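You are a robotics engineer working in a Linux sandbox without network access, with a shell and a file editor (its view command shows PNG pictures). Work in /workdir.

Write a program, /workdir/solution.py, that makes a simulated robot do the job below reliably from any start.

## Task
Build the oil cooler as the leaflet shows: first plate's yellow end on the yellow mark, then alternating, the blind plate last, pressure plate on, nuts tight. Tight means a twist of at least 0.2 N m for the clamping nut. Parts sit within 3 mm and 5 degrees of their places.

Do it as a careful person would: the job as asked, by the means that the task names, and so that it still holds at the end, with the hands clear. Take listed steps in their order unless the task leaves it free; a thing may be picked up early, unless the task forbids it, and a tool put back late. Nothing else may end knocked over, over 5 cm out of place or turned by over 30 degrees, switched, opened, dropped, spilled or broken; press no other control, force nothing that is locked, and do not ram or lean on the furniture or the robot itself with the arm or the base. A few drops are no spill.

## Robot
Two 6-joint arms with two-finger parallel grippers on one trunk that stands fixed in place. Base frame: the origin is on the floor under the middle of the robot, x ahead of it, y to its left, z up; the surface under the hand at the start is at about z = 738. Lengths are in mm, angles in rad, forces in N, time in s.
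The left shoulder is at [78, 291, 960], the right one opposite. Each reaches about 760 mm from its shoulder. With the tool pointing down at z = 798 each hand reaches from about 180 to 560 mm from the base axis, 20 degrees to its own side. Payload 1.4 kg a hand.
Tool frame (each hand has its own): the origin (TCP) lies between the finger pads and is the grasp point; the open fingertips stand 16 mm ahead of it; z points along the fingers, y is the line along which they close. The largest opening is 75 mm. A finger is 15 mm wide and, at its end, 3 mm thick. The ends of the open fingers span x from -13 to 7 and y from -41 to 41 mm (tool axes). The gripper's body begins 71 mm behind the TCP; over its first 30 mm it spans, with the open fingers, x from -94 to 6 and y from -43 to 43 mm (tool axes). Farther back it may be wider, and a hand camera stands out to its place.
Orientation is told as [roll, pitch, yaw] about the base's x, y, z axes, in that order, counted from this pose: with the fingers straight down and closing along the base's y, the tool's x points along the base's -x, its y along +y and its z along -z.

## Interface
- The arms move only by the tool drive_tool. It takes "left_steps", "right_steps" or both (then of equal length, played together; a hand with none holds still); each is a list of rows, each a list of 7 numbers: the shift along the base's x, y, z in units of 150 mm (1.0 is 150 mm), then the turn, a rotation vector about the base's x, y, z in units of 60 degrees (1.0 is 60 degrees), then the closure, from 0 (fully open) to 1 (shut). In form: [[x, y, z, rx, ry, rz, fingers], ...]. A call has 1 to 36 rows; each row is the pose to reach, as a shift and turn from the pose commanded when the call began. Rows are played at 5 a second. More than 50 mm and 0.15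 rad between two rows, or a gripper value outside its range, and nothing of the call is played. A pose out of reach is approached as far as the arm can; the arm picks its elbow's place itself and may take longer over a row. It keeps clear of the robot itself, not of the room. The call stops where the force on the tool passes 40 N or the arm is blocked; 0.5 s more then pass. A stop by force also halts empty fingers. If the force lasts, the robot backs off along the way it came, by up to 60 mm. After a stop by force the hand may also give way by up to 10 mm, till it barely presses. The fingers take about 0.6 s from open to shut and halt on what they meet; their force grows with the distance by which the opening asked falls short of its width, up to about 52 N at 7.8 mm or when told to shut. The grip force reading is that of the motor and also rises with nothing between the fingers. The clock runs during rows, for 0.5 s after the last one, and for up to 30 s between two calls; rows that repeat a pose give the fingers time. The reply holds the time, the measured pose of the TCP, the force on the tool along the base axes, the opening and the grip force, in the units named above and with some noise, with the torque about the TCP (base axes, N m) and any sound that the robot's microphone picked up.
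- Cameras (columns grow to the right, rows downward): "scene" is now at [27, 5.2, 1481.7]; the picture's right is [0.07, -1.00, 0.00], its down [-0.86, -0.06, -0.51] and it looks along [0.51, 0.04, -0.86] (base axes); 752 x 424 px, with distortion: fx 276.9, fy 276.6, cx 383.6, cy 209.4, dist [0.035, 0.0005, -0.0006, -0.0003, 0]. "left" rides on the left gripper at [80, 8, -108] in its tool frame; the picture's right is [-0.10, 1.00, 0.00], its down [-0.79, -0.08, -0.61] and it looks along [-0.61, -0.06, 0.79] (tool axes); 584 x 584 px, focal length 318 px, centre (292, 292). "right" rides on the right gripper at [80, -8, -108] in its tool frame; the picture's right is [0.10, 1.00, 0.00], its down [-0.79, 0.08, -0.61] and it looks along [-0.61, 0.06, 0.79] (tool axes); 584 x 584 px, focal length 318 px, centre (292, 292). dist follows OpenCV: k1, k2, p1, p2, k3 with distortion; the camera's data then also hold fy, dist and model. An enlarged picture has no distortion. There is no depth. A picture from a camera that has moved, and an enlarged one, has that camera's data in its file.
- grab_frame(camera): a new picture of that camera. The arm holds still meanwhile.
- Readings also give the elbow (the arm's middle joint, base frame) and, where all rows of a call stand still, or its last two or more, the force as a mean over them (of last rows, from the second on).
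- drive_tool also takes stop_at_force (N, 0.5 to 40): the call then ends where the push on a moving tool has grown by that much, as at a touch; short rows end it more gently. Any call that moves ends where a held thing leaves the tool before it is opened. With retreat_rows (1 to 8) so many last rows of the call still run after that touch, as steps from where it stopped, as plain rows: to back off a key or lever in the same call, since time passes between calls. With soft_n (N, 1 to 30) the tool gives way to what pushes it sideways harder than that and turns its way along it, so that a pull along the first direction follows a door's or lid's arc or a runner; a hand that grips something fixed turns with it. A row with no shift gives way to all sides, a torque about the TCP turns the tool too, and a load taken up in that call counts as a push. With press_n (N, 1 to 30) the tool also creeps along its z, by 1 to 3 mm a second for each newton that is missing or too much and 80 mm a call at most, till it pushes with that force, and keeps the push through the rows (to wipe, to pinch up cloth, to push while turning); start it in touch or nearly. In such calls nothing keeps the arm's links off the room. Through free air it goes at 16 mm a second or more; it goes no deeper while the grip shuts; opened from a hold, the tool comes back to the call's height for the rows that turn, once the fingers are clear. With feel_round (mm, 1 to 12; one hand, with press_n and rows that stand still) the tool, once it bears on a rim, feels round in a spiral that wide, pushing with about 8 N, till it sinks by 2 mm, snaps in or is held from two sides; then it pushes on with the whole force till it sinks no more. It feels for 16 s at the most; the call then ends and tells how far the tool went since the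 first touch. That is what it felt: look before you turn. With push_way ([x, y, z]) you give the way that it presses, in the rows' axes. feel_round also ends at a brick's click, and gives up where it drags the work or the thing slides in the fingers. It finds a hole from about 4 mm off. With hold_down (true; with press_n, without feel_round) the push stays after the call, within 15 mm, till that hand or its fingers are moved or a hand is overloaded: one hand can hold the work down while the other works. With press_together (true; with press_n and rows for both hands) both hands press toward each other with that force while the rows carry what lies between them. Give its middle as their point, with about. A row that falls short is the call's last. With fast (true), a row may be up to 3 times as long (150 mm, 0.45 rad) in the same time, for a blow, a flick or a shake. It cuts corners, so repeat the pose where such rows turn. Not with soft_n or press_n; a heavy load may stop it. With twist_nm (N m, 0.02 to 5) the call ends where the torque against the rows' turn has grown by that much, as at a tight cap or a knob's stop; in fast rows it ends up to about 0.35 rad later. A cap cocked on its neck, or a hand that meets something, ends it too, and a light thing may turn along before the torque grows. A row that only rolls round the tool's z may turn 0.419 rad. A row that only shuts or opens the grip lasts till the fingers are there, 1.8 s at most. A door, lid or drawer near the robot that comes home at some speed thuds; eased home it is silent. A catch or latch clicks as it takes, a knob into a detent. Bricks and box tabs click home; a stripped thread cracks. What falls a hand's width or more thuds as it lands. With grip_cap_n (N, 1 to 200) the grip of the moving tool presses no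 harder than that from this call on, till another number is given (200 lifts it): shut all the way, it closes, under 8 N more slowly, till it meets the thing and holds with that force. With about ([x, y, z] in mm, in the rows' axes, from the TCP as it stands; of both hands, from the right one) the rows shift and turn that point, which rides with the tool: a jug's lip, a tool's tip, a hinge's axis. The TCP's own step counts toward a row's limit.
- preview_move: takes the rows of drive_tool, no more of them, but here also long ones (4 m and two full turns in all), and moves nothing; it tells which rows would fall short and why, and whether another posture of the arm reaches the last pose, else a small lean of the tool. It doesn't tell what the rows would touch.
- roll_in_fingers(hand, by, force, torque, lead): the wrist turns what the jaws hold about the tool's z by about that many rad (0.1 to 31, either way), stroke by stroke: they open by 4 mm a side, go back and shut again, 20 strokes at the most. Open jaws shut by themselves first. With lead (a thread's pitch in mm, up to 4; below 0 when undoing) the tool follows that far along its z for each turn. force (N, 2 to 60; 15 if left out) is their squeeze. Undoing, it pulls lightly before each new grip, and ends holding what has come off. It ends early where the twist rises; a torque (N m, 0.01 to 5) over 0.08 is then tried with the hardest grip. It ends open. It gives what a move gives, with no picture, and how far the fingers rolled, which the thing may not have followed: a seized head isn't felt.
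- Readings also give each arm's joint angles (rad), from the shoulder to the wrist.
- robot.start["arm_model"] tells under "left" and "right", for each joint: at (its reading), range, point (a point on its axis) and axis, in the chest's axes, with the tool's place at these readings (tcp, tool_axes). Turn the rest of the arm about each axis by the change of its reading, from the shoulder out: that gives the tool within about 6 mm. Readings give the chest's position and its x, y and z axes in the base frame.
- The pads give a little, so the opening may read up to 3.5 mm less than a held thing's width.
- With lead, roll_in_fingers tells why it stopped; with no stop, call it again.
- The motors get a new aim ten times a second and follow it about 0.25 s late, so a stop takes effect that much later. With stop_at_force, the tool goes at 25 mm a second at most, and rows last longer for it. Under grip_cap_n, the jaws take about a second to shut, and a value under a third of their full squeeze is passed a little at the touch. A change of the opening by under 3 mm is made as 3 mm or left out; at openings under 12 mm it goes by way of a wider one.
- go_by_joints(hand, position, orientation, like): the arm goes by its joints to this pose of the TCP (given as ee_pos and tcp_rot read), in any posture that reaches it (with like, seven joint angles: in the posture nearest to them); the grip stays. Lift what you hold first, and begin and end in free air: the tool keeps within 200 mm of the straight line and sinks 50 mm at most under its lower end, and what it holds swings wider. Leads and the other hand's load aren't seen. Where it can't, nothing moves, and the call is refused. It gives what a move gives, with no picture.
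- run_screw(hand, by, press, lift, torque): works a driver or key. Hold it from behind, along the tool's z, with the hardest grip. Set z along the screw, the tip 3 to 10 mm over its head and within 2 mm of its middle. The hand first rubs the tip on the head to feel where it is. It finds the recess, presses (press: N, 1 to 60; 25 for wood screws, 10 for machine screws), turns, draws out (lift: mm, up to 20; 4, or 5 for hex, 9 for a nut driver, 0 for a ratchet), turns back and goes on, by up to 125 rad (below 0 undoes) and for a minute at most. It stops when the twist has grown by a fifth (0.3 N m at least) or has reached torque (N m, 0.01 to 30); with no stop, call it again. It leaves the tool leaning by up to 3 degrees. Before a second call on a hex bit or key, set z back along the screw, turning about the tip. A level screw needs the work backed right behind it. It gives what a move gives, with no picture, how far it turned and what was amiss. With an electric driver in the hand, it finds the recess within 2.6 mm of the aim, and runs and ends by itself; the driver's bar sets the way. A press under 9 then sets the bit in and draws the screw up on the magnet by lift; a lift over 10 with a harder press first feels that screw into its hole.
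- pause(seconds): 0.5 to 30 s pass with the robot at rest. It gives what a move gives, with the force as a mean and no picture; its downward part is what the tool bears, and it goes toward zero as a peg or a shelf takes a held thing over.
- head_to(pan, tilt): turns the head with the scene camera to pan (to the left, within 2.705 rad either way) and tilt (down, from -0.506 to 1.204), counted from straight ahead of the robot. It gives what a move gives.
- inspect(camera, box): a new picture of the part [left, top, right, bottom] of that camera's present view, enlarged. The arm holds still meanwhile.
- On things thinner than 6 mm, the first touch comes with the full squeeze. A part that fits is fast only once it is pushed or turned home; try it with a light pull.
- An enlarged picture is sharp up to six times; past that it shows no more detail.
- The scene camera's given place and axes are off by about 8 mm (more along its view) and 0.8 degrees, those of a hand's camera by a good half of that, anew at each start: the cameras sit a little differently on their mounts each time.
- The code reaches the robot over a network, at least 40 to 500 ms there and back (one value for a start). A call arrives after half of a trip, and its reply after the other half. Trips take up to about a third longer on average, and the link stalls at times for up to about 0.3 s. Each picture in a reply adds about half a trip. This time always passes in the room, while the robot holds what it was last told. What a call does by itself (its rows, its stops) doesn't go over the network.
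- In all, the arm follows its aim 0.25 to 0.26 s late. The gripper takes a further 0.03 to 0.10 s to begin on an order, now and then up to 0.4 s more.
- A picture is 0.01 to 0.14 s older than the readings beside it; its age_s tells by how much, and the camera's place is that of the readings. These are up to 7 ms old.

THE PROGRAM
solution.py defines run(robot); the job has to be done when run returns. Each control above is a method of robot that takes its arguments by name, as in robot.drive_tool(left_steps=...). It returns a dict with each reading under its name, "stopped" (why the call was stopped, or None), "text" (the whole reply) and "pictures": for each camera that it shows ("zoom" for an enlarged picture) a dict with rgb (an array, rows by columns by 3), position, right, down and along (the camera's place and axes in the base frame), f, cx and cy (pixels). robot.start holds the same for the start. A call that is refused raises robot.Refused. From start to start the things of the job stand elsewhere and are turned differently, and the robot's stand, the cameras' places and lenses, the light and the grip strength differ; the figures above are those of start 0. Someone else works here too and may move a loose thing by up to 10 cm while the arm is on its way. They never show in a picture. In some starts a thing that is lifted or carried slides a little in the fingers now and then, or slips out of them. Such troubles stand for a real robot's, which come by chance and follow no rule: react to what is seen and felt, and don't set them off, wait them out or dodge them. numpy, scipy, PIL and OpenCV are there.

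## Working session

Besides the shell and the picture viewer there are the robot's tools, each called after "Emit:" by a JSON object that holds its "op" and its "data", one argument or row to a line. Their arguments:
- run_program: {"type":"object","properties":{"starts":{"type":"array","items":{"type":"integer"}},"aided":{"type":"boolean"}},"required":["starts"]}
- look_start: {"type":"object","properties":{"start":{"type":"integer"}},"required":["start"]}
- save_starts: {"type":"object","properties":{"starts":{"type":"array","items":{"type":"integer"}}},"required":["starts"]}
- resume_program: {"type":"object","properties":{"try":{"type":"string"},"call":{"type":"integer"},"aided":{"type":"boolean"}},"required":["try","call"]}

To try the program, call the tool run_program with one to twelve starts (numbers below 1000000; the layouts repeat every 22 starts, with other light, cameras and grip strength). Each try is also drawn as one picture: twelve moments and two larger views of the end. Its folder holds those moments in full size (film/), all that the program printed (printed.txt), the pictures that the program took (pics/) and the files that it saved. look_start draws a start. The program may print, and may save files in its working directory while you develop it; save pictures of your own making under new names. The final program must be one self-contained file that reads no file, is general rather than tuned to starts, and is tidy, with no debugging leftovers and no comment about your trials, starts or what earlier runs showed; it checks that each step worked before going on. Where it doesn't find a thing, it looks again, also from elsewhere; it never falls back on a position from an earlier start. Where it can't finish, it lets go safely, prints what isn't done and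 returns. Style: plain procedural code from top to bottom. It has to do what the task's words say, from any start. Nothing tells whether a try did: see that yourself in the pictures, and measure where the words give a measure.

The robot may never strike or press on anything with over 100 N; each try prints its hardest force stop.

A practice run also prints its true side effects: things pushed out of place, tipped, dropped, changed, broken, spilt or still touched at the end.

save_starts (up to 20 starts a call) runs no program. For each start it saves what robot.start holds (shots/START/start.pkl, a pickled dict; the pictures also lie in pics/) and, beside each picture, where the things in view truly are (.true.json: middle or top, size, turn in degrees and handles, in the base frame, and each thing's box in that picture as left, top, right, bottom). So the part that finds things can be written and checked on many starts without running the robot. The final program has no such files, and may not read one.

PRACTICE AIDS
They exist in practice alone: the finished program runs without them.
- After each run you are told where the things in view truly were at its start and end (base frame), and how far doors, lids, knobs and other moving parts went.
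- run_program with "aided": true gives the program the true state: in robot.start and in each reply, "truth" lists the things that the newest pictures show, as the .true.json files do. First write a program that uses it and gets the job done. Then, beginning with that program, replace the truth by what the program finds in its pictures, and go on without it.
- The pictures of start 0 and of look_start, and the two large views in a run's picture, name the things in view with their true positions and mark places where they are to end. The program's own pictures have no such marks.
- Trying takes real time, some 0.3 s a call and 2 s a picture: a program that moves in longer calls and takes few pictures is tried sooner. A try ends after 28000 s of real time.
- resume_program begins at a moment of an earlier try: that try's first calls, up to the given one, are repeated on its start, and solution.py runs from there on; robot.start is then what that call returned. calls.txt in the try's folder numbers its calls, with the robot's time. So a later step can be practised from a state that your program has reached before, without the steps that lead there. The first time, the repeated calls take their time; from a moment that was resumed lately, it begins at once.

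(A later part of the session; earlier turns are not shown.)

```bash
cd /workdir && wc -l src/*.py && cat src/a_geometry.py src/c_motion.py
```

```text
  148 src/a_geometry.py
  336 src/b_vision.py
  173 src/c_motion.py
  228 src/d_looking.py
  208 src/e_planning.py
  234 src/f_handling.py
  141 src/g_nuts.py
  112 src/h_job.py
   47 src/z_debug.py
 1627 total
"""Builds the plate oil cooler: eight channel plates, the blind plate, the pressure plate and four nuts.

Lengths are in mm and poses are 4 x 4 matrices. A part's frame lies in the middle of its top face, with x toward its
yellow end and z up. The arms are first calibrated against the cooler's base; after that every part is found with the
head camera, measured again with the hand camera, and checked once it has been put in place.
"""
import contextlib
import functools
import itertools

import cv2
import numpy as np
from numpy.linalg import inv, norm
from scipy.optimize import least_squares
from scipy.spatial.transform import Rotation

SIDE = {"left": 1.0, "right": -1.0}
OTHER = {"left": "right", "right": "left"}
DOWN = np.diag([-1.0, 1.0, -1.0])
DEG = np.pi / 180
TIP = 12.3                  # fingertips ahead of the TCP
BASE_HEIGHT = 52.0          # top of the cooler's base over the table
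RAIL_HEIGHT = 14.0
PLATE_ON_RAILS = 16.0       # top of a plate's sheet over the table
PLATE_STEP = 4.0
COVER_THICKNESS = 8.0
NUT_HEIGHT = 16.0
KNURL_HEIGHT = 12.0         # the nut's wide upper part; a narrower collar is under it
KNURL_RADIUS = 12.8
COLLAR_RADIUS = 8.7
COVER_TOP = 9 * PLATE_STEP + COVER_THICKNESS
PIN_HEIGHT = 64.0
STUD_HEIGHT = 57.2
ON_TIPS = {"plate": PIN_HEIGHT + 2, "cover": PIN_HEIGHT + COVER_THICKNESS, "nut": STUD_HEIGHT + NUT_HEIGHT}
PINS = [(89.0, 0.0), (-89.0, 0.0)]
STUDS = [(52.0, 37.0), (-52.0, -37.0), (-52.0, 37.0), (52.0, -37.0)]
BODIES = {"plate": [((-95, -29, -2), (95, 29, 2))],       # the boxes that a part fills, by two corners each
          "cover": [((-107, -48, -COVER_THICKNESS), (107, 48, 0)), ((-20, -7, 0), (20, 7, 26))],
          "nut": [((-12, -12, -NUT_HEIGHT), (12, 12, 0))]}

world = {}                  # the robot, the base's pose, the head camera's correction, the parts seen last
arms = {}                   # for each hand: its readings, its commanded pose and its calibration


# ---------------------------------------------------------------- geometry

def rot(vector):
    return cv2.Rodrigues(np.array(vector, float))[0]


def rotvec(R):
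    return Rotation.from_matrix(R).as_rotvec()


def rx(angle):
    return rot([angle, 0, 0])


def ry(angle):
    return rot([0, angle, 0])


def rz(angle):
    return rot([0, 0, angle])


def pose(place=(0, 0, 0), R=np.eye(3)):
    T = np.eye(4)
    T[:3, :3], T[:3, 3] = R, place
    return T


def raised(T, height):
    return pose([0, 0, height]) @ T


def heading(T):
    return np.arctan2(T[1, 0], T[0, 0])


def levelled(T):
    return pose(T[:3, 3], rz(heading(T)))


def apply(T, points):
    return np.asarray(points, float) @ T[:3, :3].T + T[:3, 3]


def nudge(T, change):
    return T @ pose(change[:3], rot(change[3:]))


def gap(A, B):
    """The shift and turn that lead from A to B, in A's axes."""
    D = inv(A) @ B
    return np.r_[D[:3, 3], rotvec(D[:3, :3])]


def corners(low, high):
    return list(itertools.product(*zip(low, high)))


def tilt_of(T):
    return np.arccos(np.clip(T[2, 2], -1, 1))


def resting_nut(spot, R):
    """The pose of a nut with the axes R that touches the floor, with the middle of its knurl over a spot there."""
    rims = [(KNURL_RADIUS, 0), (KNURL_RADIUS, KNURL_HEIGHT), (COLLAR_RADIUS, NUT_HEIGHT)]
    height = max(radius * np.sin(tilt_of(R)) + depth * R[2, 2] for radius, depth in rims)
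    return pose(np.add(spot, [*R[:2, 2] * KNURL_HEIGHT / 2, height]), R)


def unit(vectors):
    return vectors / (norm(vectors, axis=-1, keepdims=True) + 1e-12)


def forward(hand, q):
    """The tool's pose for six joint angles."""
    s, forearm = SIDE[hand], 1.811 - q[1] - q[2]
    pitch = ry(q[1] + q[2] + q[3] - np.pi)
    R = pitch @ rx(s * (q[4] - np.pi / 2)) @ rz(s * q[5]) @ DOWN
    wrist = [20 + 264 * np.sin(q[1]) + 252.2 * np.cos(forearm), 0, 264 * np.cos(q[1]) + 252.2 * np.sin(forearm)]
    return pose([60, 300 * s, 960], rz(-s * q[0])) @ pose(wrist - 74 * pitch[:, 2] + R @ [44, 0, 166.3], R)


def inverse(hand, T):
    """The joint angles for a pose of the tool, and how many mm the arm could stretch further."""
    s, R = SIDE[hand], T[:3, :3]
    wrist = T[:3, 3] - R @ [44, 0, 166.3] - [60, 300 * s, 960]
    azimuth = np.arctan2(wrist[1], wrist[0])
    M = rz(-azimuth) @ R @ DOWN
    pitch, lean, roll = np.arctan2(M[0, 2], M[2, 2]), -np.arcsin(M[1, 2]), np.arctan2(M[1, 0], M[1, 1])
    out, up = np.hypot(wrist[0], wrist[1]) - 20 + 74 * np.sin(pitch), wrist[2] + 74 * np.cos(pitch)
    span = np.hypot(out, up)
    bend = np.arccos(np.clip((span ** 2 - 264 ** 2 - 252.2 ** 2) / (2 * 264 * 252.2), -1, 1))
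    rise = np.arctan2(up, out) + np.arctan2(252.2 * np.sin(bend), 264 + 252.2 * np.cos(bend))
    shoulder, elbow = np.pi / 2 - rise, 1.811 - np.pi / 2 + bend
    q = [-s * azimuth, shoulder, elbow, pitch + np.pi - shoulder - elbow, np.pi / 2 + s * lean, s * roll]
    return np.array(q), 516.2 - span


def spare_reach(hand, T):
    """How far a pose lies within the arm's stretch and the wrist's limits; below zero it is out of reach."""
    q, stretch = inverse(hand, T)
    q = q - arms[hand]["offsets"]
    return min(stretch - 5, 200 * (1.48 - abs(q[3])), 200 * (2.02 - abs(q[5])))


# ---------------------------------------------------------------- moving the arms

FRICTION = np.array([0.0055, 0.013, 0.007, 0.0045, 0.005, 0.0045])     # how far each joint trails its command
STIFFNESS = np.array([80.0, 80.0, 80.0, 10.0, 10.0, 10.0])             # N m per rad of each joint
LEVER = np.array([480.0, 520.0, 330.0, 240.0, 170.0, 90.0])            # mm at the work per rad of each joint
PLAY = 0.0024                                                          # of the first joint, behind its motor
WEIGHTS = {"plate": 0.5, "cover": 4.2, "nut": 0.4}


class Trouble(Exception):
    """A step did not go as it should have."""


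class Unseen(Trouble):
    """A camera did not find what it was to look at."""


class Missing(Trouble):
    """The part that comes next is not among those seen."""


def play_left(turned):
    """The share of the first joint's lag that remains after a turn: a quick swing takes most of it up."""
    return 0.3 if abs(turned) > 1.5 * DEG else 1.0


def keep_pose(hand, T):
    arm = arms[hand]
    turned = inverse(hand, T)[0][0] - inverse(hand, arm.get("read", T))[0][0]
    arm.update(read=T, play=np.clip(arm["play"] - turned, -PLAY, PLAY) * play_left(turned))


def keep_readings(reply):
    for hand, arm in arms.items():
        R = Rotation.from_euler("xyz", reply[hand + "_tcp_rot"]).as_matrix() @ DOWN
        keep_pose(hand, pose(reply[hand + "_ee_pos"], R))
        arm.update(opening=reply[hand + "_gripper_width"], torque=np.array(reply[hand + "_torque"]))


def joints(hand):
    arm = arms[hand]
    return inverse(hand, arm["read"])[0] + arm["offsets"] + [arm["play"], 0, 0, 0, 0, 0]


def tool_pose(hand):
    """Where the tool truly is, by the readings and the calibration."""
    return forward(hand, joints(hand))


def between(A, B, step=30.0, turn=0.12):
    """Poses along the straight way from A to B, without A."""
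    shift, spin = B[:3, 3] - A[:3, 3], rotvec(B[:3, :3] @ A[:3, :3].T)
    n = max(1, int(np.ceil(max(norm(shift) / step, norm(spin) / turn))))
    return [pose(A[:3, 3] + shift * k / n, rot(spin * k / n) @ A[:3, :3]) for k in range(1, n + 1)]


def command(hand, aims, **options):
    """Plays commanded poses; tells why the robot stopped, or None."""
    arm = arms[hand]
    pace = 2 if options.get("fast") else 1
    aims = [T for A, B in zip([arm["aim"]] + aims, aims) for T in between(A, B, 48, 0.148 * pace)]
    for first in range(0, len(aims), 36):
        part, now = aims[first:first + 36], arm["aim"]
        rows = [[*(T[:3, 3] - now[:3, 3]) / 150, *rotvec(T[:3, :3] @ now[:3, :3].T) / (60 * DEG), arm["closure"]]
                for T in part]
        reply = world["robot"].drive_tool(**{hand + "_steps": np.round(rows, 6).tolist()}, **options)
        keep_readings(reply)
        arm["aim"] = part[-1]
        if reply["stopped"] or "out of reach" in reply["text"]:
            note("STOPPED", hand, reply["text"])  #dbg
            arm["aim"] = arm["read"]
            return reply["stopped"] or "the pose was not reached"
    return None


def sag(hand, q):
    """How far the joints give way to each newton that hangs from the fingertips."""
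    heights = [apply(forward(hand, q + step), [0, 0, TIP])[2] for step in np.eye(7, 6) / 1000]
    return (heights[6] - np.array(heights[:6])) / STIFFNESS


def follow(hand, path, **options):
    """Takes the tool along true poses, leading each joint by its friction and its load."""
    arm = arms[hand]
    start = passed = joints(hand)
    way, aims = np.zeros(6), []
    for T in path:
        q = inverse(hand, T)[0]
        moves = np.abs(q - passed) * LEVER > 0.4
        way = np.where(moves, np.sign(q - passed) * [play_left(2 * (q - passed)[0]), 1, 1, 1, 1, 1], way)
        passed = np.where(moves, q, passed)
        aims.append(forward(hand, q - arm["offsets"] + arm["bias"] + FRICTION * way - arm["load"] * sag(hand, q)))
    stopped = command(hand, aims, **options)
    trace("follow", hand=hand, start=start, q=q, end=joints(hand), bias=arm["bias"].copy(), way=way, n=len(path), load=arm["load"])  #dbg
    if stopped:
        raise Trouble(f"the {hand} arm was stopped: {stopped}")
    return (q - joints(hand)) * np.abs(way)


def move(hand, T, step=30.0):
    """Goes straight to T through free air."""
    short = follow(hand, between(tool_pose(hand), T, step))
    arms[hand]["bias"] += 0.15 * np.clip(short, -0.012, 0.012)


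def miss(hand, T):
    """How far the tool is off T: sideways, in height, and by its turn at 50 mm from the TCP."""
    now = tool_pose(hand)
    return np.array([norm((now - T)[:2, 3]), abs((now - T)[2, 3]), 50 * norm(gap(now, T)[3:])])


def settle(hand, T, within=(1.0, 1.5, 0.7), tries=8):
    """Goes to T through free air and corrects until the tool rests there."""
    for _ in range(tries):
        if np.all(miss(hand, T) < within):
            return
        move(hand, T, 15.0)


def set_fingers(hand, opening):
    arm = arms[hand]
    arm["closure"] = 1 - opening / 75
    command(hand, [arm["aim"]] * 2)


def facing(yaw, tilt=0.0):
    """The tool's axes: turned by yaw from straight down, and tilted about the closing line, camera down for tilt < 0."""
    return rz(yaw) @ DOWN @ ry(tilt)


def within_reach(hand, T, pivot=None):
    """T, brought within the arm's reach: leaned about the pivot if there is one, else drawn toward the shoulder."""
    inward = unit(np.array([60 - T[0, 3], 300 * SIDE[hand] - T[1, 3], 0]))
    for step in range(150):
        q, stretch = inverse(hand, T)
        if q[3] - arms[hand]["offsets"][3] > 1.48 or (stretch < 5 and pivot is not None and step < 30):
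            about = pose(T[:3, 3] if pivot is None else pivot)
            T = about @ pose(R=rot(0.5 * DEG * np.cross([0, 0, 1], inward))) @ inv(about) @ T
        elif stretch < 5:
            T = pose(max(1, 5 - stretch) * inward) @ T
        else:
            break
    return T


def travel(hand, goal, height):
    """Rises to the height, crosses over there by the way that the wrist can turn, and sinks to the goal."""
    now = tool_pose(hand)
    A, B = [within_reach(hand, raised(T, max(0, height - T[2, 3]))) for T in (now, goal)]
    yaw_a, yaw_b = [SIDE[hand] * (q[5] - q[0]) for q in (inverse(hand, A)[0], inverse(hand, B)[0])]
    lean_a, lean_b = rz(-yaw_a) @ A[:3, :3], rz(-yaw_b) @ B[:3, :3]
    shift, spin = B[:3, 3] - A[:3, 3], rotvec(lean_b @ lean_a.T)
    n = 1 + int(max(norm(shift) / 40, np.hypot(yaw_b - yaw_a, norm(spin)) / 0.135))
    across = [pose(A[:3, 3] + k * shift, rz(yaw_a + k * (yaw_b - yaw_a)) @ rot(k * spin) @ lean_a)
              for k in np.arange(1, n + 1) / n]
    path = between(now, A) + [A] + across + between(B, goal)
    short = follow(hand, [within_reach(hand, T) for T in path])
    arms[hand]["bias"] += 0.15 * np.clip(short, -0.012, 0.012)


def parking_pose(hand):
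    return pose([190, 530 * SIDE[hand], 1005], DOWN)


def is_parked(hand):
    return norm((tool_pose(hand) - parking_pose(hand))[:3, 3]) < 50


def park(hand):
    if not is_parked(hand):
        travel(hand, parking_pose(hand), 980)
```

```bash
cd /workdir && cat src/d_looking.py src/e_planning.py
```

```text
# ---------------------------------------------------------------- looking and calibrating

def zoom_box(pic, place, width):
    """The part of a picture that shows so many mm around a place."""
    rows, cols = pic["rgb"].shape[:2]
    depth = apply(inv(pic["pose"]), place)[2]
    half = min(pic["f"] * width / depth, cols) / 2 * np.array([1, rows / cols])
    middle = np.clip(project(pic, pose(), place), half, [cols, rows] - half)
    return [int(round(edge)) for edge in (*(middle - half), *(middle + half))]


def fetch_picture(camera, box=None):
    robot = world["robot"]
    reply = robot.grab_frame(camera=camera) if box is None else robot.inspect(camera=camera, box=box)
    return next(iter(reply["pictures"].values()))


def scene_picture(place, width):
    picture = fetch_picture("scene", zoom_box(world["scene"], place, width))
    return prepare(picture, world["scene"]["pose"])


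def hand_picture(hand, box=None):
    arm = arms[hand]
    picture = fetch_picture(hand, box)
    keep_pose(hand, camera_pose(picture) @ inv(arm["given mount"]))
    tool = tool_pose(hand)
    return mask_gripper(prepare(picture, tool @ arm["mount"]), tool, arm["opening"])


def viewpoint(hand, place, R, distance, above=0.25):
    """The tool's pose with axes R from which its camera sees a place, so many rad above the picture's middle."""
    mount = arms[hand]["mount"]
    seen = apply(mount, distance * np.array([0, -np.sin(above), np.cos(above)]))
    return within_reach(hand, pose(place - R @ seen, R), place)


def find_base():
    """Finds the cooler's base with the head camera and levels that camera by it."""
    model = base_shape()
    for pan, tilt in ((0.0, 1.0), (0.25, 0.9), (-0.25, 0.9)):
        keep_readings(world["robot"].head_to(pan=pan, tilt=tilt))
        world["robot"].pause(seconds=0.5)
        picture = fetch_picture("scene")
        world["scene"] = prepare(picture, camera_pose(picture))
        middle = pose([500, 0, 738 + BASE_HEIGHT])
        pic = scene_picture(middle[:3, 3], 1100)
        guesses = search(pic, model, middle, (180, 400), np.arange(0, 360, 4) * DEG, 3, 2.5)
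        rough, _ = best_fit(pic, model, guesses, (20, 20, 20, 0.02, 0.02, 0.1))
        pic = scene_picture(rough[:3, 3], 400)
        guesses = [along_sight(pic, levelled(rough), height) for height in (0, -15, 15)]
        base, quality = best_fit(pic, model, guesses, (20, 20, 20, 0.03, 0.03, 0.1))
        if quality > 0.72:
            world["base"], world["base in scene"] = levelled(base), inv(pic["pose"]) @ base
            return
    raise Trouble("the cooler's base was not found")


def measure_mount(hand):
    """Finds how the camera sits on the hand from the outline of the open fingers."""
    arm = arms[hand]
    pic = prepare(fetch_picture(hand), arm["given mount"])
    guesses = [pose([0, y, z]) for z in (4, -6, 14) for y in (0, -6, 6)]
    tool, quality = best_fit(pic, finger_shape(arm["opening"]), guesses, (6, 6, 8, 0.008, 0.008, 0.008),
                             (20, 12, 8, 5, 3, 2, 2))
    note("fingers", hand, gap(pose(), tool), quality)  #dbg
    if quality > 0.6:
        arm["mount"] = inv(tool) @ arm["given mount"]
        arm["fingers"].append(inv(arm["mount"])[:3, 3])


def solve_calibration(views, first_base):
    """Fits the base's pose, the joints' offsets and the cameras' mounts to all views of the base."""
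    def adopt(x):
        world["base"] = nudge(first_base, [*x[:3], 0, 0, x[3]])
        for arm, part in zip(arms.values(), x[4:].reshape(2, 12)):
            arm["offsets"], arm["mount"] = part[:6], nudge(arm["given mount"], part[6:])

    def misfit(x):
        adopt(x * spread)
        seen = [gap(world["base"], forward(hand, q + arms[hand]["offsets"]) @ arms[hand]["mount"] @ base)
                / [0.8, 0.8, 0.5, 0.003, 0.003, 0.003] for hand, q, base in views]
        fingers = [apply(arm["mount"], tcp) / 0.2 for arm in arms.values() for tcp in arm["fingers"]]
        return np.concatenate([x] + seen + fingers)

    spread = np.array([15, 15, 15, 0.015] + ([0.02] * 3 + [0.05, 0.05, 0.03] + [5] * 3 + [0.01] * 3) * 2)
    result = least_squares(misfit, np.zeros(28))
    adopt(result.x * spread)
    note("calibration", np.abs(result.fun[28:]).max(), world["base"][:3, 3], [(a["offsets"] / DEG, gap(a["given mount"], a["mount"])[:3], [apply(a["mount"], t) for t in a["fingers"]]) for a in arms.values()])  #dbg
    world["table"] = world["base"][2, 3] - BASE_HEIGHT
    world["scene"]["pose"] = world["base"] @ inv(world["base in scene"])


def calibrate():
    """Each hand looks at the base from several sides."""
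    first_base, model, views = world["base"], base_shape(), []
    stations = [(-20, 10, 0, 330), (-30, -15, 0, 340), (-90, -10, 0, 310), (-120, -15, 30, 310), (-90, 0, 30, 340),
                (-60, -15, 15, 340), (60, 15, 30, 320), (30, 15, 30, 310)]
    for hand, s in SIDE.items():
        for yaw, tilt, pitch, distance in stations:
            base, R = world["base"], ry(-pitch * DEG) @ facing(s * yaw * DEG, tilt * DEG)
            travel(hand, viewpoint(hand, base[:3, 3], R, distance), base[2, 3] + 130)
            if len(arms[hand]["fingers"]) < 2:
                measure_mount(hand)
            pic = hand_picture(hand)
            guesses = itertools.chain([base], (T for height in (0, -20, 20, -40, 40) for T in search(
                pic, model, raised(base, height), (80, 80), np.arange(-12, 13, 2) * DEG, 1, 2.5)))
            seen, quality = best_fit(pic, model, guesses, (30, 30, 30, 0.1, 0.1, 0.1), (16, 12, 8, 8, 5, 3, 2, 2))
            note("view", hand, quality, gap(base, seen))  #dbg
            if quality > 0.75:
                views.append((hand, joints(hand) - arms[hand]["offsets"], inv(pic["pose"]) @ seen))
                solve_calibration(views, first_base)
        if sum(view[0] == hand for view in views) < 3:
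            raise Trouble(f"the {hand} hand's camera did not find the base")
        park(hand)


def views_by_hand():
    """Each hand looks behind the cooler and over its own side of the table."""
    base, views = world["base"], []
    for hand, s in SIDE.items():
        for x, y, yaw, tilt, distance in ((100, 0, -80, 15, 320), (0, 330, 0, 10, 400)):
            middle = pose([base[0, 3] + x, base[1, 3] + s * y, world["table"]])
            goal = viewpoint(hand, middle[:3, 3], facing(s * yaw * DEG, tilt * DEG), distance)
            travel(hand, within_reach(hand, raised(goal, max(0, base[2, 3] + 110 - goal[2, 3]))), base[2, 3] + 130)
            views.append((middle, hand_picture(hand)))
        park(hand)
    return views


def is_on_cooler(pic, T):
    """Whether a plate or cover that was seen at T is one on the cooler; its distance may have been misjudged."""
    base, top = world["base"], world["top"][1][2, 3] if world["top"] else 0
    heights, half = (range(0, 80, 10), (110, 45)) if T[2, 3] > base[2, 3] - 10 else ([top], (20, 20))
    return any(np.all(np.abs(gap(base, along_sight(pic, T, base[2, 3] + up - T[2, 3]))[:2]) < half) for up in heights)


def survey(by_hand=False):
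    """Finds the loose parts with the head camera, and with the hands' too if asked; gives the pictures."""
    for hand in SIDE:
        park(hand)
    middles = [pose([500, world["base"][1, 3] + side, world["table"]]) for side in (0, 340, -340)]
    views = [(middle, scene_picture(middle[:3, 3], 780)) for middle in middles]
    views += views_by_hand() if by_hand else []
    world["parts"] = {"plate": [], "cover": [], "nut": []}
    for kind, height, turns, count in (("plate", PLATE_ON_RAILS, np.arange(0, 360, 5) * DEG, 10),
                                       ("cover", COVER_THICKNESS, np.arange(0, 180, 4) * DEG, 3)):
        seen = [(quality, T, pic) for middle, pic in views
                for T, quality in find_lying(pic, kind, raised(middle, height), (280, 340), turns, count)
                if quality > 0.7]
        for _, T, pic in sorted(seen, key=lambda sight: -sight[0]):
            known = any(norm(T[:3, 3] - part["pose"][:3, 3]) < 15 for part in world["parts"][kind])
            if not known and not is_on_cooler(pic, T):
                world["parts"][kind].append(dict(pose=T, blind=kind == "plate" and is_blind(pic, T)))
    survey_nuts(views)
    note("SURVEY", [(kind, [(p["pose"], p["blind"]) for p in parts]) for kind, parts in world["parts"].items()], world["studs taken"])  #dbg
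    return [pic for _, pic in views]


def nut_sightings(views):
    """Spots on the table or on the fitted cover where there may be a nut, the likeliest first."""
    floors = [(middle, pic, (230, 220)) for middle, pic in views]
    if world["top"] and world["top"][0] == "cover":
        floors.insert(0, (raised(world["base"], COVER_TOP), views[0][1], (110, 55)))
    for finder, height in ((search_bores, NUT_HEIGHT), (search_brass, 10)):
        for floor, pic, radius in floors:
            yield from ((raised(T, -height)[:3, 3], pic) for T in finder(pic, raised(floor, height), radius, 6))


def survey_nuts(views):
    """Looks closely at each sighting until all nuts are found, and notes which of them are on studs."""
    attitudes = [rz(yaw * DEG) @ ry(tilt * DEG) for tilt in (0, 180, 90, 20, 160, 45, 135, 68, 112)
                 for yaw in range(0, 360, 20 if tilt % 180 else 360)]
    nuts, world["studs taken"] = [], []
    for spot, pic in nut_sightings(views):
        if any(norm(T[:2, 3] - spot[:2]) < 18 for T, _ in nuts):
            continue
        if norm(pic["pose"][:3, 3] - spot) > 600:
            pic = scene_picture(spot, 380)
        best = None, 0.0
        for R in attitudes:
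            if best[1] < 0.88:
                best = max(best, find_nut(pic, resting_nut(spot, R), 12), key=lambda nut: nut[1])
        note("sighting", spot, *best)  #dbg
        if best[1] > 0.65 and all(norm((best[0] - T)[:3, 3]) > 8 for T, _ in nuts):
            nuts.append(best)
        if sum(quality > 0.78 for _, quality in nuts) == len(STUDS):
            break
    for T, _ in sorted(nuts, key=lambda nut: -nut[1])[:len(STUDS)]:
        under = [stud for stud in STUDS if norm(gap(world["base"], T)[:2] - stud) < 11 and tilt_of(T) < 25 * DEG]
        world["studs taken"] += under
        if not under:
            world["parts"]["nut"].append(dict(pose=T, blind=False))


def map_clutter(pics):
    """Notes how much room to leave over the plates' rails and over other bright things, such as racks and leaflets."""
    def disc(cells):
        return cv2.getStructuringElement(cv2.MORPH_ELLIPSE, (cells, cells))

    middle, green = pose([500, world["base"][1, 3], world["table"] + 30]), 0
    for pic in pics:
        for to_block, half in obstacles():
            pic = mask_out(pic, inv(to_block), corners(-half - 6, half + 6))
        top, free = from_above(pic, middle, (320, 760), 2.0)
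        green = np.maximum(green, top[..., 1] * free)
    bright = cv2.morphologyEx(np.uint8(green > 1.4 * np.median(green[green > 0])), cv2.MORPH_CLOSE, disc(15))
    cv2.drawContours(bright, cv2.findContours(bright, cv2.RETR_EXTERNAL, cv2.CHAIN_APPROX_NONE)[0], -1, 1, -1)
    bright = cv2.morphologyEx(bright, cv2.MORPH_OPEN, disc(19))
    heights = 40.0 * cv2.dilate(bright, disc(7)) + 135.0 * cv2.erode(bright, disc(11))
    for part, x in itertools.product(world["parts"]["plate"], (55, -55)):
        ends = (apply(inv(middle) @ part["pose"], [(x, -44, 0), (x, 44, 0)])[:, :2] + (320, 760)) / 2
        heights = np.maximum(heights, cv2.polylines(0 * heights, [np.int32(ends.round())], False, RAIL_HEIGHT, 8))
    world["clutter"] = middle[:2, 3] - (322, 762), np.float32(np.pad(heights, 1))
    cv2.imwrite("clutter.png", np.uint8(np.dstack([green, green, np.maximum(green, 255 * (heights > 0))])))  #dbg


def begin(robot):
    world.update({"robot": robot, "top": None, "studs taken": []})
    for hand in SIDE:
        arms[hand] = dict(offsets=np.zeros(6), bias=np.zeros(6), play=0.0, load=0.0, closure=0.0, fingers=[], grip=None,
                          failed=[])
    keep_readings(robot.start)
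    for hand, arm in arms.items():
        arm["aim"], arm["view"] = arm["read"], robot.start["pictures"][hand]
        arm["given mount"] = arm["mount"] = inv(arm["read"]) @ camera_pose(arm["view"])


# ---------------------------------------------------------------- choosing grips

OUT_OF_REACH = 1000.0       # the least that a pose costs which the arm cannot take
FAILURE = 25.0              # what a grip costs more for each time that it has failed


def cheapest(ways, is_possible):
    """Of ways that begin with their cost, the cheapest one within reach that is possible, or None."""
    return next((way for way in sorted(ways, key=lambda way: way[0])
                 if way[0] < OUT_OF_REACH and is_possible(*way[1:])), None)


def block(T, low, high):
    """An obstacle: a box between two corners in the frame T."""
    return inv(T @ pose(np.add(low, high) / 2)), np.subtract(high, low) / 2


def obstacles(without=None):
    """The cooler as far as it is built, and the loose parts."""
    base = world["base"]
    blocks = [block(base, (-115, -55, -BASE_HEIGHT), (115, 55, -44)), block(base, (-110, -50, -44), (110, 50, 0))]
    blocks += [block(base, (x - 4, y - 4, 0), (x + 4, y + 4, PIN_HEIGHT)) for x, y in PINS]
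    blocks += [block(base, (x - 4, y - 4, 0), (x + 4, y + 4, STUD_HEIGHT)) for x, y in STUDS]
    placed = [(kind, part["pose"]) for kind, parts in world["parts"].items() for part in parts if part is not without]
    if world["top"]:
        placed.append((world["top"][0], base @ world["top"][1]))
    return blocks + [block(T, *box) for kind, T in placed for box in BODIES[kind]]


@functools.cache
def hand_points(hand, opening):
    """Points on the fingers, the gripper's body, the wrist and the camera, in the tool's frame."""
    points = []
    for up in np.arange(0, 80, 5.0):
        back = np.interp(up, [0, 6, 26, 41, 51, 66], [-4, -11, -28, -43, -54, -94])
        thick = np.interp(up, [0, 26, 63], [2, 7, 25])
        points += [(x, s * (opening / 2 + y), TIP - up) for x in np.linspace(back, 6, 2 + int((6 - back) / 8))
                   for y in np.linspace(0, thick, 2 + int(thick / 10)) for s in (1, -1)]
    points += itertools.product(np.linspace(-94, 6, 11), np.linspace(-50, 50, 11), (-65, -90))
    points += [(-44 + 38 * np.cos(a), 38 * np.sin(a), z) for a in np.arange(0, 6.2, 0.39) for z in range(-260, -90, 20)]
    points += itertools.product(range(9, 100, 10), 8 * SIDE[hand] + np.array([-13, 0, 13]), (-103, -129))
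    return np.array(points, float)


def clearance(points, blocks):
    beyond = [np.abs(apply(T, points)) - half for T, half in blocks]
    return min((norm(np.maximum(d, 0), axis=1) + np.minimum(d.max(1), 0)).min() for d in beyond)


def make_grip(spot, yaw, tilt, lean, width, slack, cost, final):
    """A way to hold a part: the tool's pose in the part's frame, with the higher fingertip at the spot's depth.

    A final grip leaves free what has to go onto the cooler; the others only serve to bring a part nearer."""
    upright = rz(yaw * DEG) @ rx(lean * DEG)
    R, opening = upright @ facing(0, tilt * DEG), width + slack
    tips = np.array(spot, float) - upright[:, 2] * opening / 2 * abs(np.tan(lean * DEG))
    lowest = tips[2] - np.abs(R[2, :2]) @ [5, opening / 2 + 2]
    tips += upright[:, 2] * max(0, 0.5 - PLATE_ON_RAILS - lowest)
    return dict(hold=pose(tips - R @ [1, 0, TIP], R), up=upright[:, 2], width=width * np.cos(lean * DEG),
                opening=opening, lean=abs(lean), cost=cost, final=final)


GRIPS = {
    "plate": [make_grip((0, 0, -5), yaw, tilt, lean, 58, 12, abs(tilt + 20) / 10 + abs(lean), tilt < -8)
              for yaw in (0, 180) for tilt in (-31, -26, -20, -14, 0, 15) for lean in (0, 5, -5)]
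    + [make_grip((x, 0, -2.5), yaw, tilt, 0, 58, 12, 30 + abs(tilt) / 10 + abs(x) / 10, False)
       for x in (0, 25, -25) for yaw in (0, 180) for tilt in (-30, -15, 0, 15, 25)]
    + [make_grip((end * 91.7, y, -6), 90 - 90 * end, tilt, lean, 23.6, 7,
                 10 + abs(tilt + 10) / 10 + lean ** 2 / 20, False)
       for end in (1, -1) for y in (17.2, -17.2) for tilt in range(-20, 31, 10) for lean in range(-22, 23, 2)],
    "cover": [make_grip((0, 0, 9), yaw, tilt, 0, 14, 24, abs(tilt + 20) / 10, True)
              for yaw in (0, 180) for tilt in range(-45, 1, 5)]
    + [make_grip((0, 0, 9), yaw, tilt, 0, 40, 18, 10 + abs(tilt + 10) / 10, True)
       for yaw in (90, 270) for tilt in range(-40, 1, 10)],
    "nut": [make_grip((0, 0, -9), yaw, tilt, 0, 26, 14, abs(tilt + 15) / 5, True)
            for yaw in range(0, 360, 15) for tilt in (0, -8, -15, -22, -28, -34, -40)]}


def strain(hand, T):
    """What working at a pose costs: the arm is the less exact, the more it is stretched."""
    spare = spare_reach(hand, T)
    return OUT_OF_REACH - 10 * spare if spare < 0 else 8 * np.exp(-spare / 10)


def taking(hand, grip, T):
    """What it costs to take a part at T; a grip counts the more, the more often it has failed there."""
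    tool = T @ grip["hold"]
    return strain(hand, tool) + FAILURE * sum(norm((tool - failed)[:3, 3]) < 12 for failed in arms[hand]["failed"])


def is_clear(hand, grip, T, blocks, margin=4.0):
    """Whether the hand can come down on a part at T without touching anything else."""
    points = apply(T @ grip["hold"], hand_points(hand, grip["opening"]))
    corner, heights = world["clutter"]
    floor = world["table"] + sample(heights, (points[None, :, :2] - corner) / 2)[0]
    return (np.all(points[:, 2] > floor + margin - 6)
            and all(clearance(points + height * T[:3, :3] @ grip["up"], blocks) > margin for height in (0, 25)))


def has_room(kind, T, blocks, margin=8.0):
    (left, near, bottom), (right, far, _) = BODIES[kind][0]
    underside = list(itertools.product(np.linspace(left, right, 20), np.linspace(near, far, 5), (bottom,)))
    return clearance(apply(T, underside), blocks) > margin


def low_way(hand, grip, hold, A, B, blocks):
    """The tool's path that takes a plate from A to B without lifting it further, or None if things are in its way.

    It runs straight, or with a bend around the cooler's end."""
    base, bends = world["base"], [raised(A, max(0, (B - A)[2, 3]))]
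    (_, y, z), (x, _, _) = apply(inv(base), [bends[0][:3, 3], B[:3, 3]])
    bends += [pose(apply(base, [x + wider * np.sign(x), y + farther * np.sign(y), z]), rz(turn * DEG) @ A[:3, :3])
              for farther in (0, 10) for turn in (0, 8, -8) for wider in (30, 55, 10)]
    for bend in bends if norm(gap(A, B)[3:]) < 1 else ():
        path = [within_reach(hand, T @ hold) for T in between(A, bend, 22) + between(bend, B, 22)]
        if all(has_room("plate", T, blocks, 6) and is_clear(hand, grip, T, blocks) for T in path @ inv(hold)):
            return path
    return None


def over_seat(base, seat, height, roll=0.0):
    """A part's pose at a height over the base and above its seat, rolled about the base's long axis."""
    return base @ pose([*seat[:2, 3], height], rx(roll) @ seat[:3, :3])


def seating(hand, kind, hold, seats, height=None):
    """The cheapest way to bring a held part onto one of its seats: cost, seat, and the roll that the reach asks for."""
    most, height = {"plate": 8, "cover": 2, "nut": 0}[kind], height or ON_TIPS[kind] + 8
    ways = [(strain(hand, over_seat(world["base"], seat, height, roll * DEG) @ hold) + 0.6 * abs(roll),
             seat, roll * DEG) for seat in seats for roll in range(-most, most + 1)]
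    return min(ways, key=lambda way: way[0])


def plan(kind, parts, seats, margin):
    """The next move toward getting one of the parts onto a seat: part, hand, grip, and a place to put it down first
    if no hand can do it well in one go. None if there is no such move."""
    finals = [(grip["cost"] + seating(hand, kind, grip["hold"], seats)[0], hand, grip)
              for hand in SIDE for grip in GRIPS[kind] if grip["final"]]
    others = [(grip["cost"] + FAILURE, hand, grip) for hand in SIDE for grip in GRIPS[kind] if not grip["lean"]]

    def best_grip(T, blocks, choice):
        grips = [(cost + taking(hand, grip, T), hand, grip) for cost, hand, grip in choice if cost < OUT_OF_REACH]
        return cheapest(grips, lambda hand, grip: is_clear(hand, grip, T, blocks, margin))

    def is_possible(part, hand, grip, rest):
        return rest is None or all(is_clear(hand, grip, T, obstacles(part), margin) for T in (part["pose"], rest))

    ways = [(way[0] + norm((world["base"] - part["pose"])[:3, 3]) / 30, part, *way[1:], None) for part in parts
            if (way := best_grip(part["pose"], obstacles(part), finals))]
    for part in parts if all(way[0] > 2 * FAILURE for way in ways) else ():
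        blocks = obstacles(part)
        rests = [(way[0] + norm((T - part["pose"])[:3, 3]) / 50, norm(gap(part["pose"], T)[3:]), T)
                 for T in free_rests(kind, blocks) if (way := best_grip(T, blocks, finals + others))]
        for hand, grip in itertools.product(SIDE, GRIPS[kind]):
            first = grip["cost"] + taking(hand, grip, part["pose"])
            if first < OUT_OF_REACH:
                ways += [(first + turn * (1 + grip["lean"] ** 2 / 10) + strain(hand, T @ grip["hold"]) + then,
                          part, hand, grip, T) for then, turn, T in rests]
    way = cheapest(ways, is_possible)
    return way and way[1:]


def plan_righting(nuts, margin):
    """A move that tips a fallen nut toward upright, or at least brings it to where a hand can do so; or None."""
    yaws, tilts, ways = np.arange(0, 360, 15) * DEG, np.arange(-42, 31, 12) * DEG, []

    def around(nut, yaw, tilt):
        R = facing(yaw, tilt)
        return pose(apply(nut, [0, 0, -KNURL_HEIGHT / 2]) - R @ [1, 0, TIP - 2], R)

    def grip_on(nut, yaw, tilt):
        return dict(hold=inv(nut) @ around(nut, yaw, tilt), up=nut[2, :3], width=26, opening=40, final=False)

    def tipping_place(hand, T, blocks):
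        ends = tilts[[0, -1]]
        places = [(sum(strain(hand, around(rest, yaw, end)) for end in ends) + norm((rest - T)[:3, 3]) / 100, rest, yaw)
                  for rest in world["rests"]["nut"] if has_room("nut", rest, blocks) for yaw in yaws]
        return cheapest(places, lambda rest, yaw: all(
            is_clear(hand, grip_on(rest, yaw, end), rest, blocks, margin + 3) for end in ends))

    for nut, hand in itertools.product(nuts, SIDE):
        T = nut["pose"]
        across = yaws if abs(T[2, 2]) > 0.99 else np.arctan2(T[1, 2], T[0, 2]) + np.array([0, np.pi])
        place = tipping_place(hand, T, obstacles(nut))
        for yaw, tilt, end in itertools.product(across, tilts, tilts) if place else ():
            grip = grip_on(T, yaw, tilt)
            rest = resting_nut(apply(place[1], [0, 0, -NUT_HEIGHT]), facing(place[2], end) @ grip["hold"][:3, :3].T)
            quarters = np.searchsorted([33, 112], tilt_of(rest) / DEG)       # of a turn, that it will settle at
            cost = place[0] + taking(hand, grip, T) + 100 * quarters + abs(tilt_of(rest) / DEG - 90 * quarters)
            ways.append((cost, nut, hand, grip, rest))
    way = cheapest(ways, lambda nut, hand, grip, _: is_clear(hand, grip, nut["pose"], obstacles(nut), margin))
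    return way and way[1:]


def next_move(kind, parts, seats):
    for margin in (4.0, 0.5):
        way = plan(kind, parts, seats, margin) or (kind == "nut" and plan_righting(parts, margin))
        if way:
            return way
    raise Missing(f"no {kind} was found that a hand can get at")


def free_rests(kind, blocks):
    """Poses where a part can be put down for a while: places that other parts have left."""
    return [T @ pose(R=rz(turn)) for T in world["rests"][kind] if has_room(kind, T, blocks)
            for turn in np.arange(0, 360, 45 if kind == "nut" else 180) * DEG]
```

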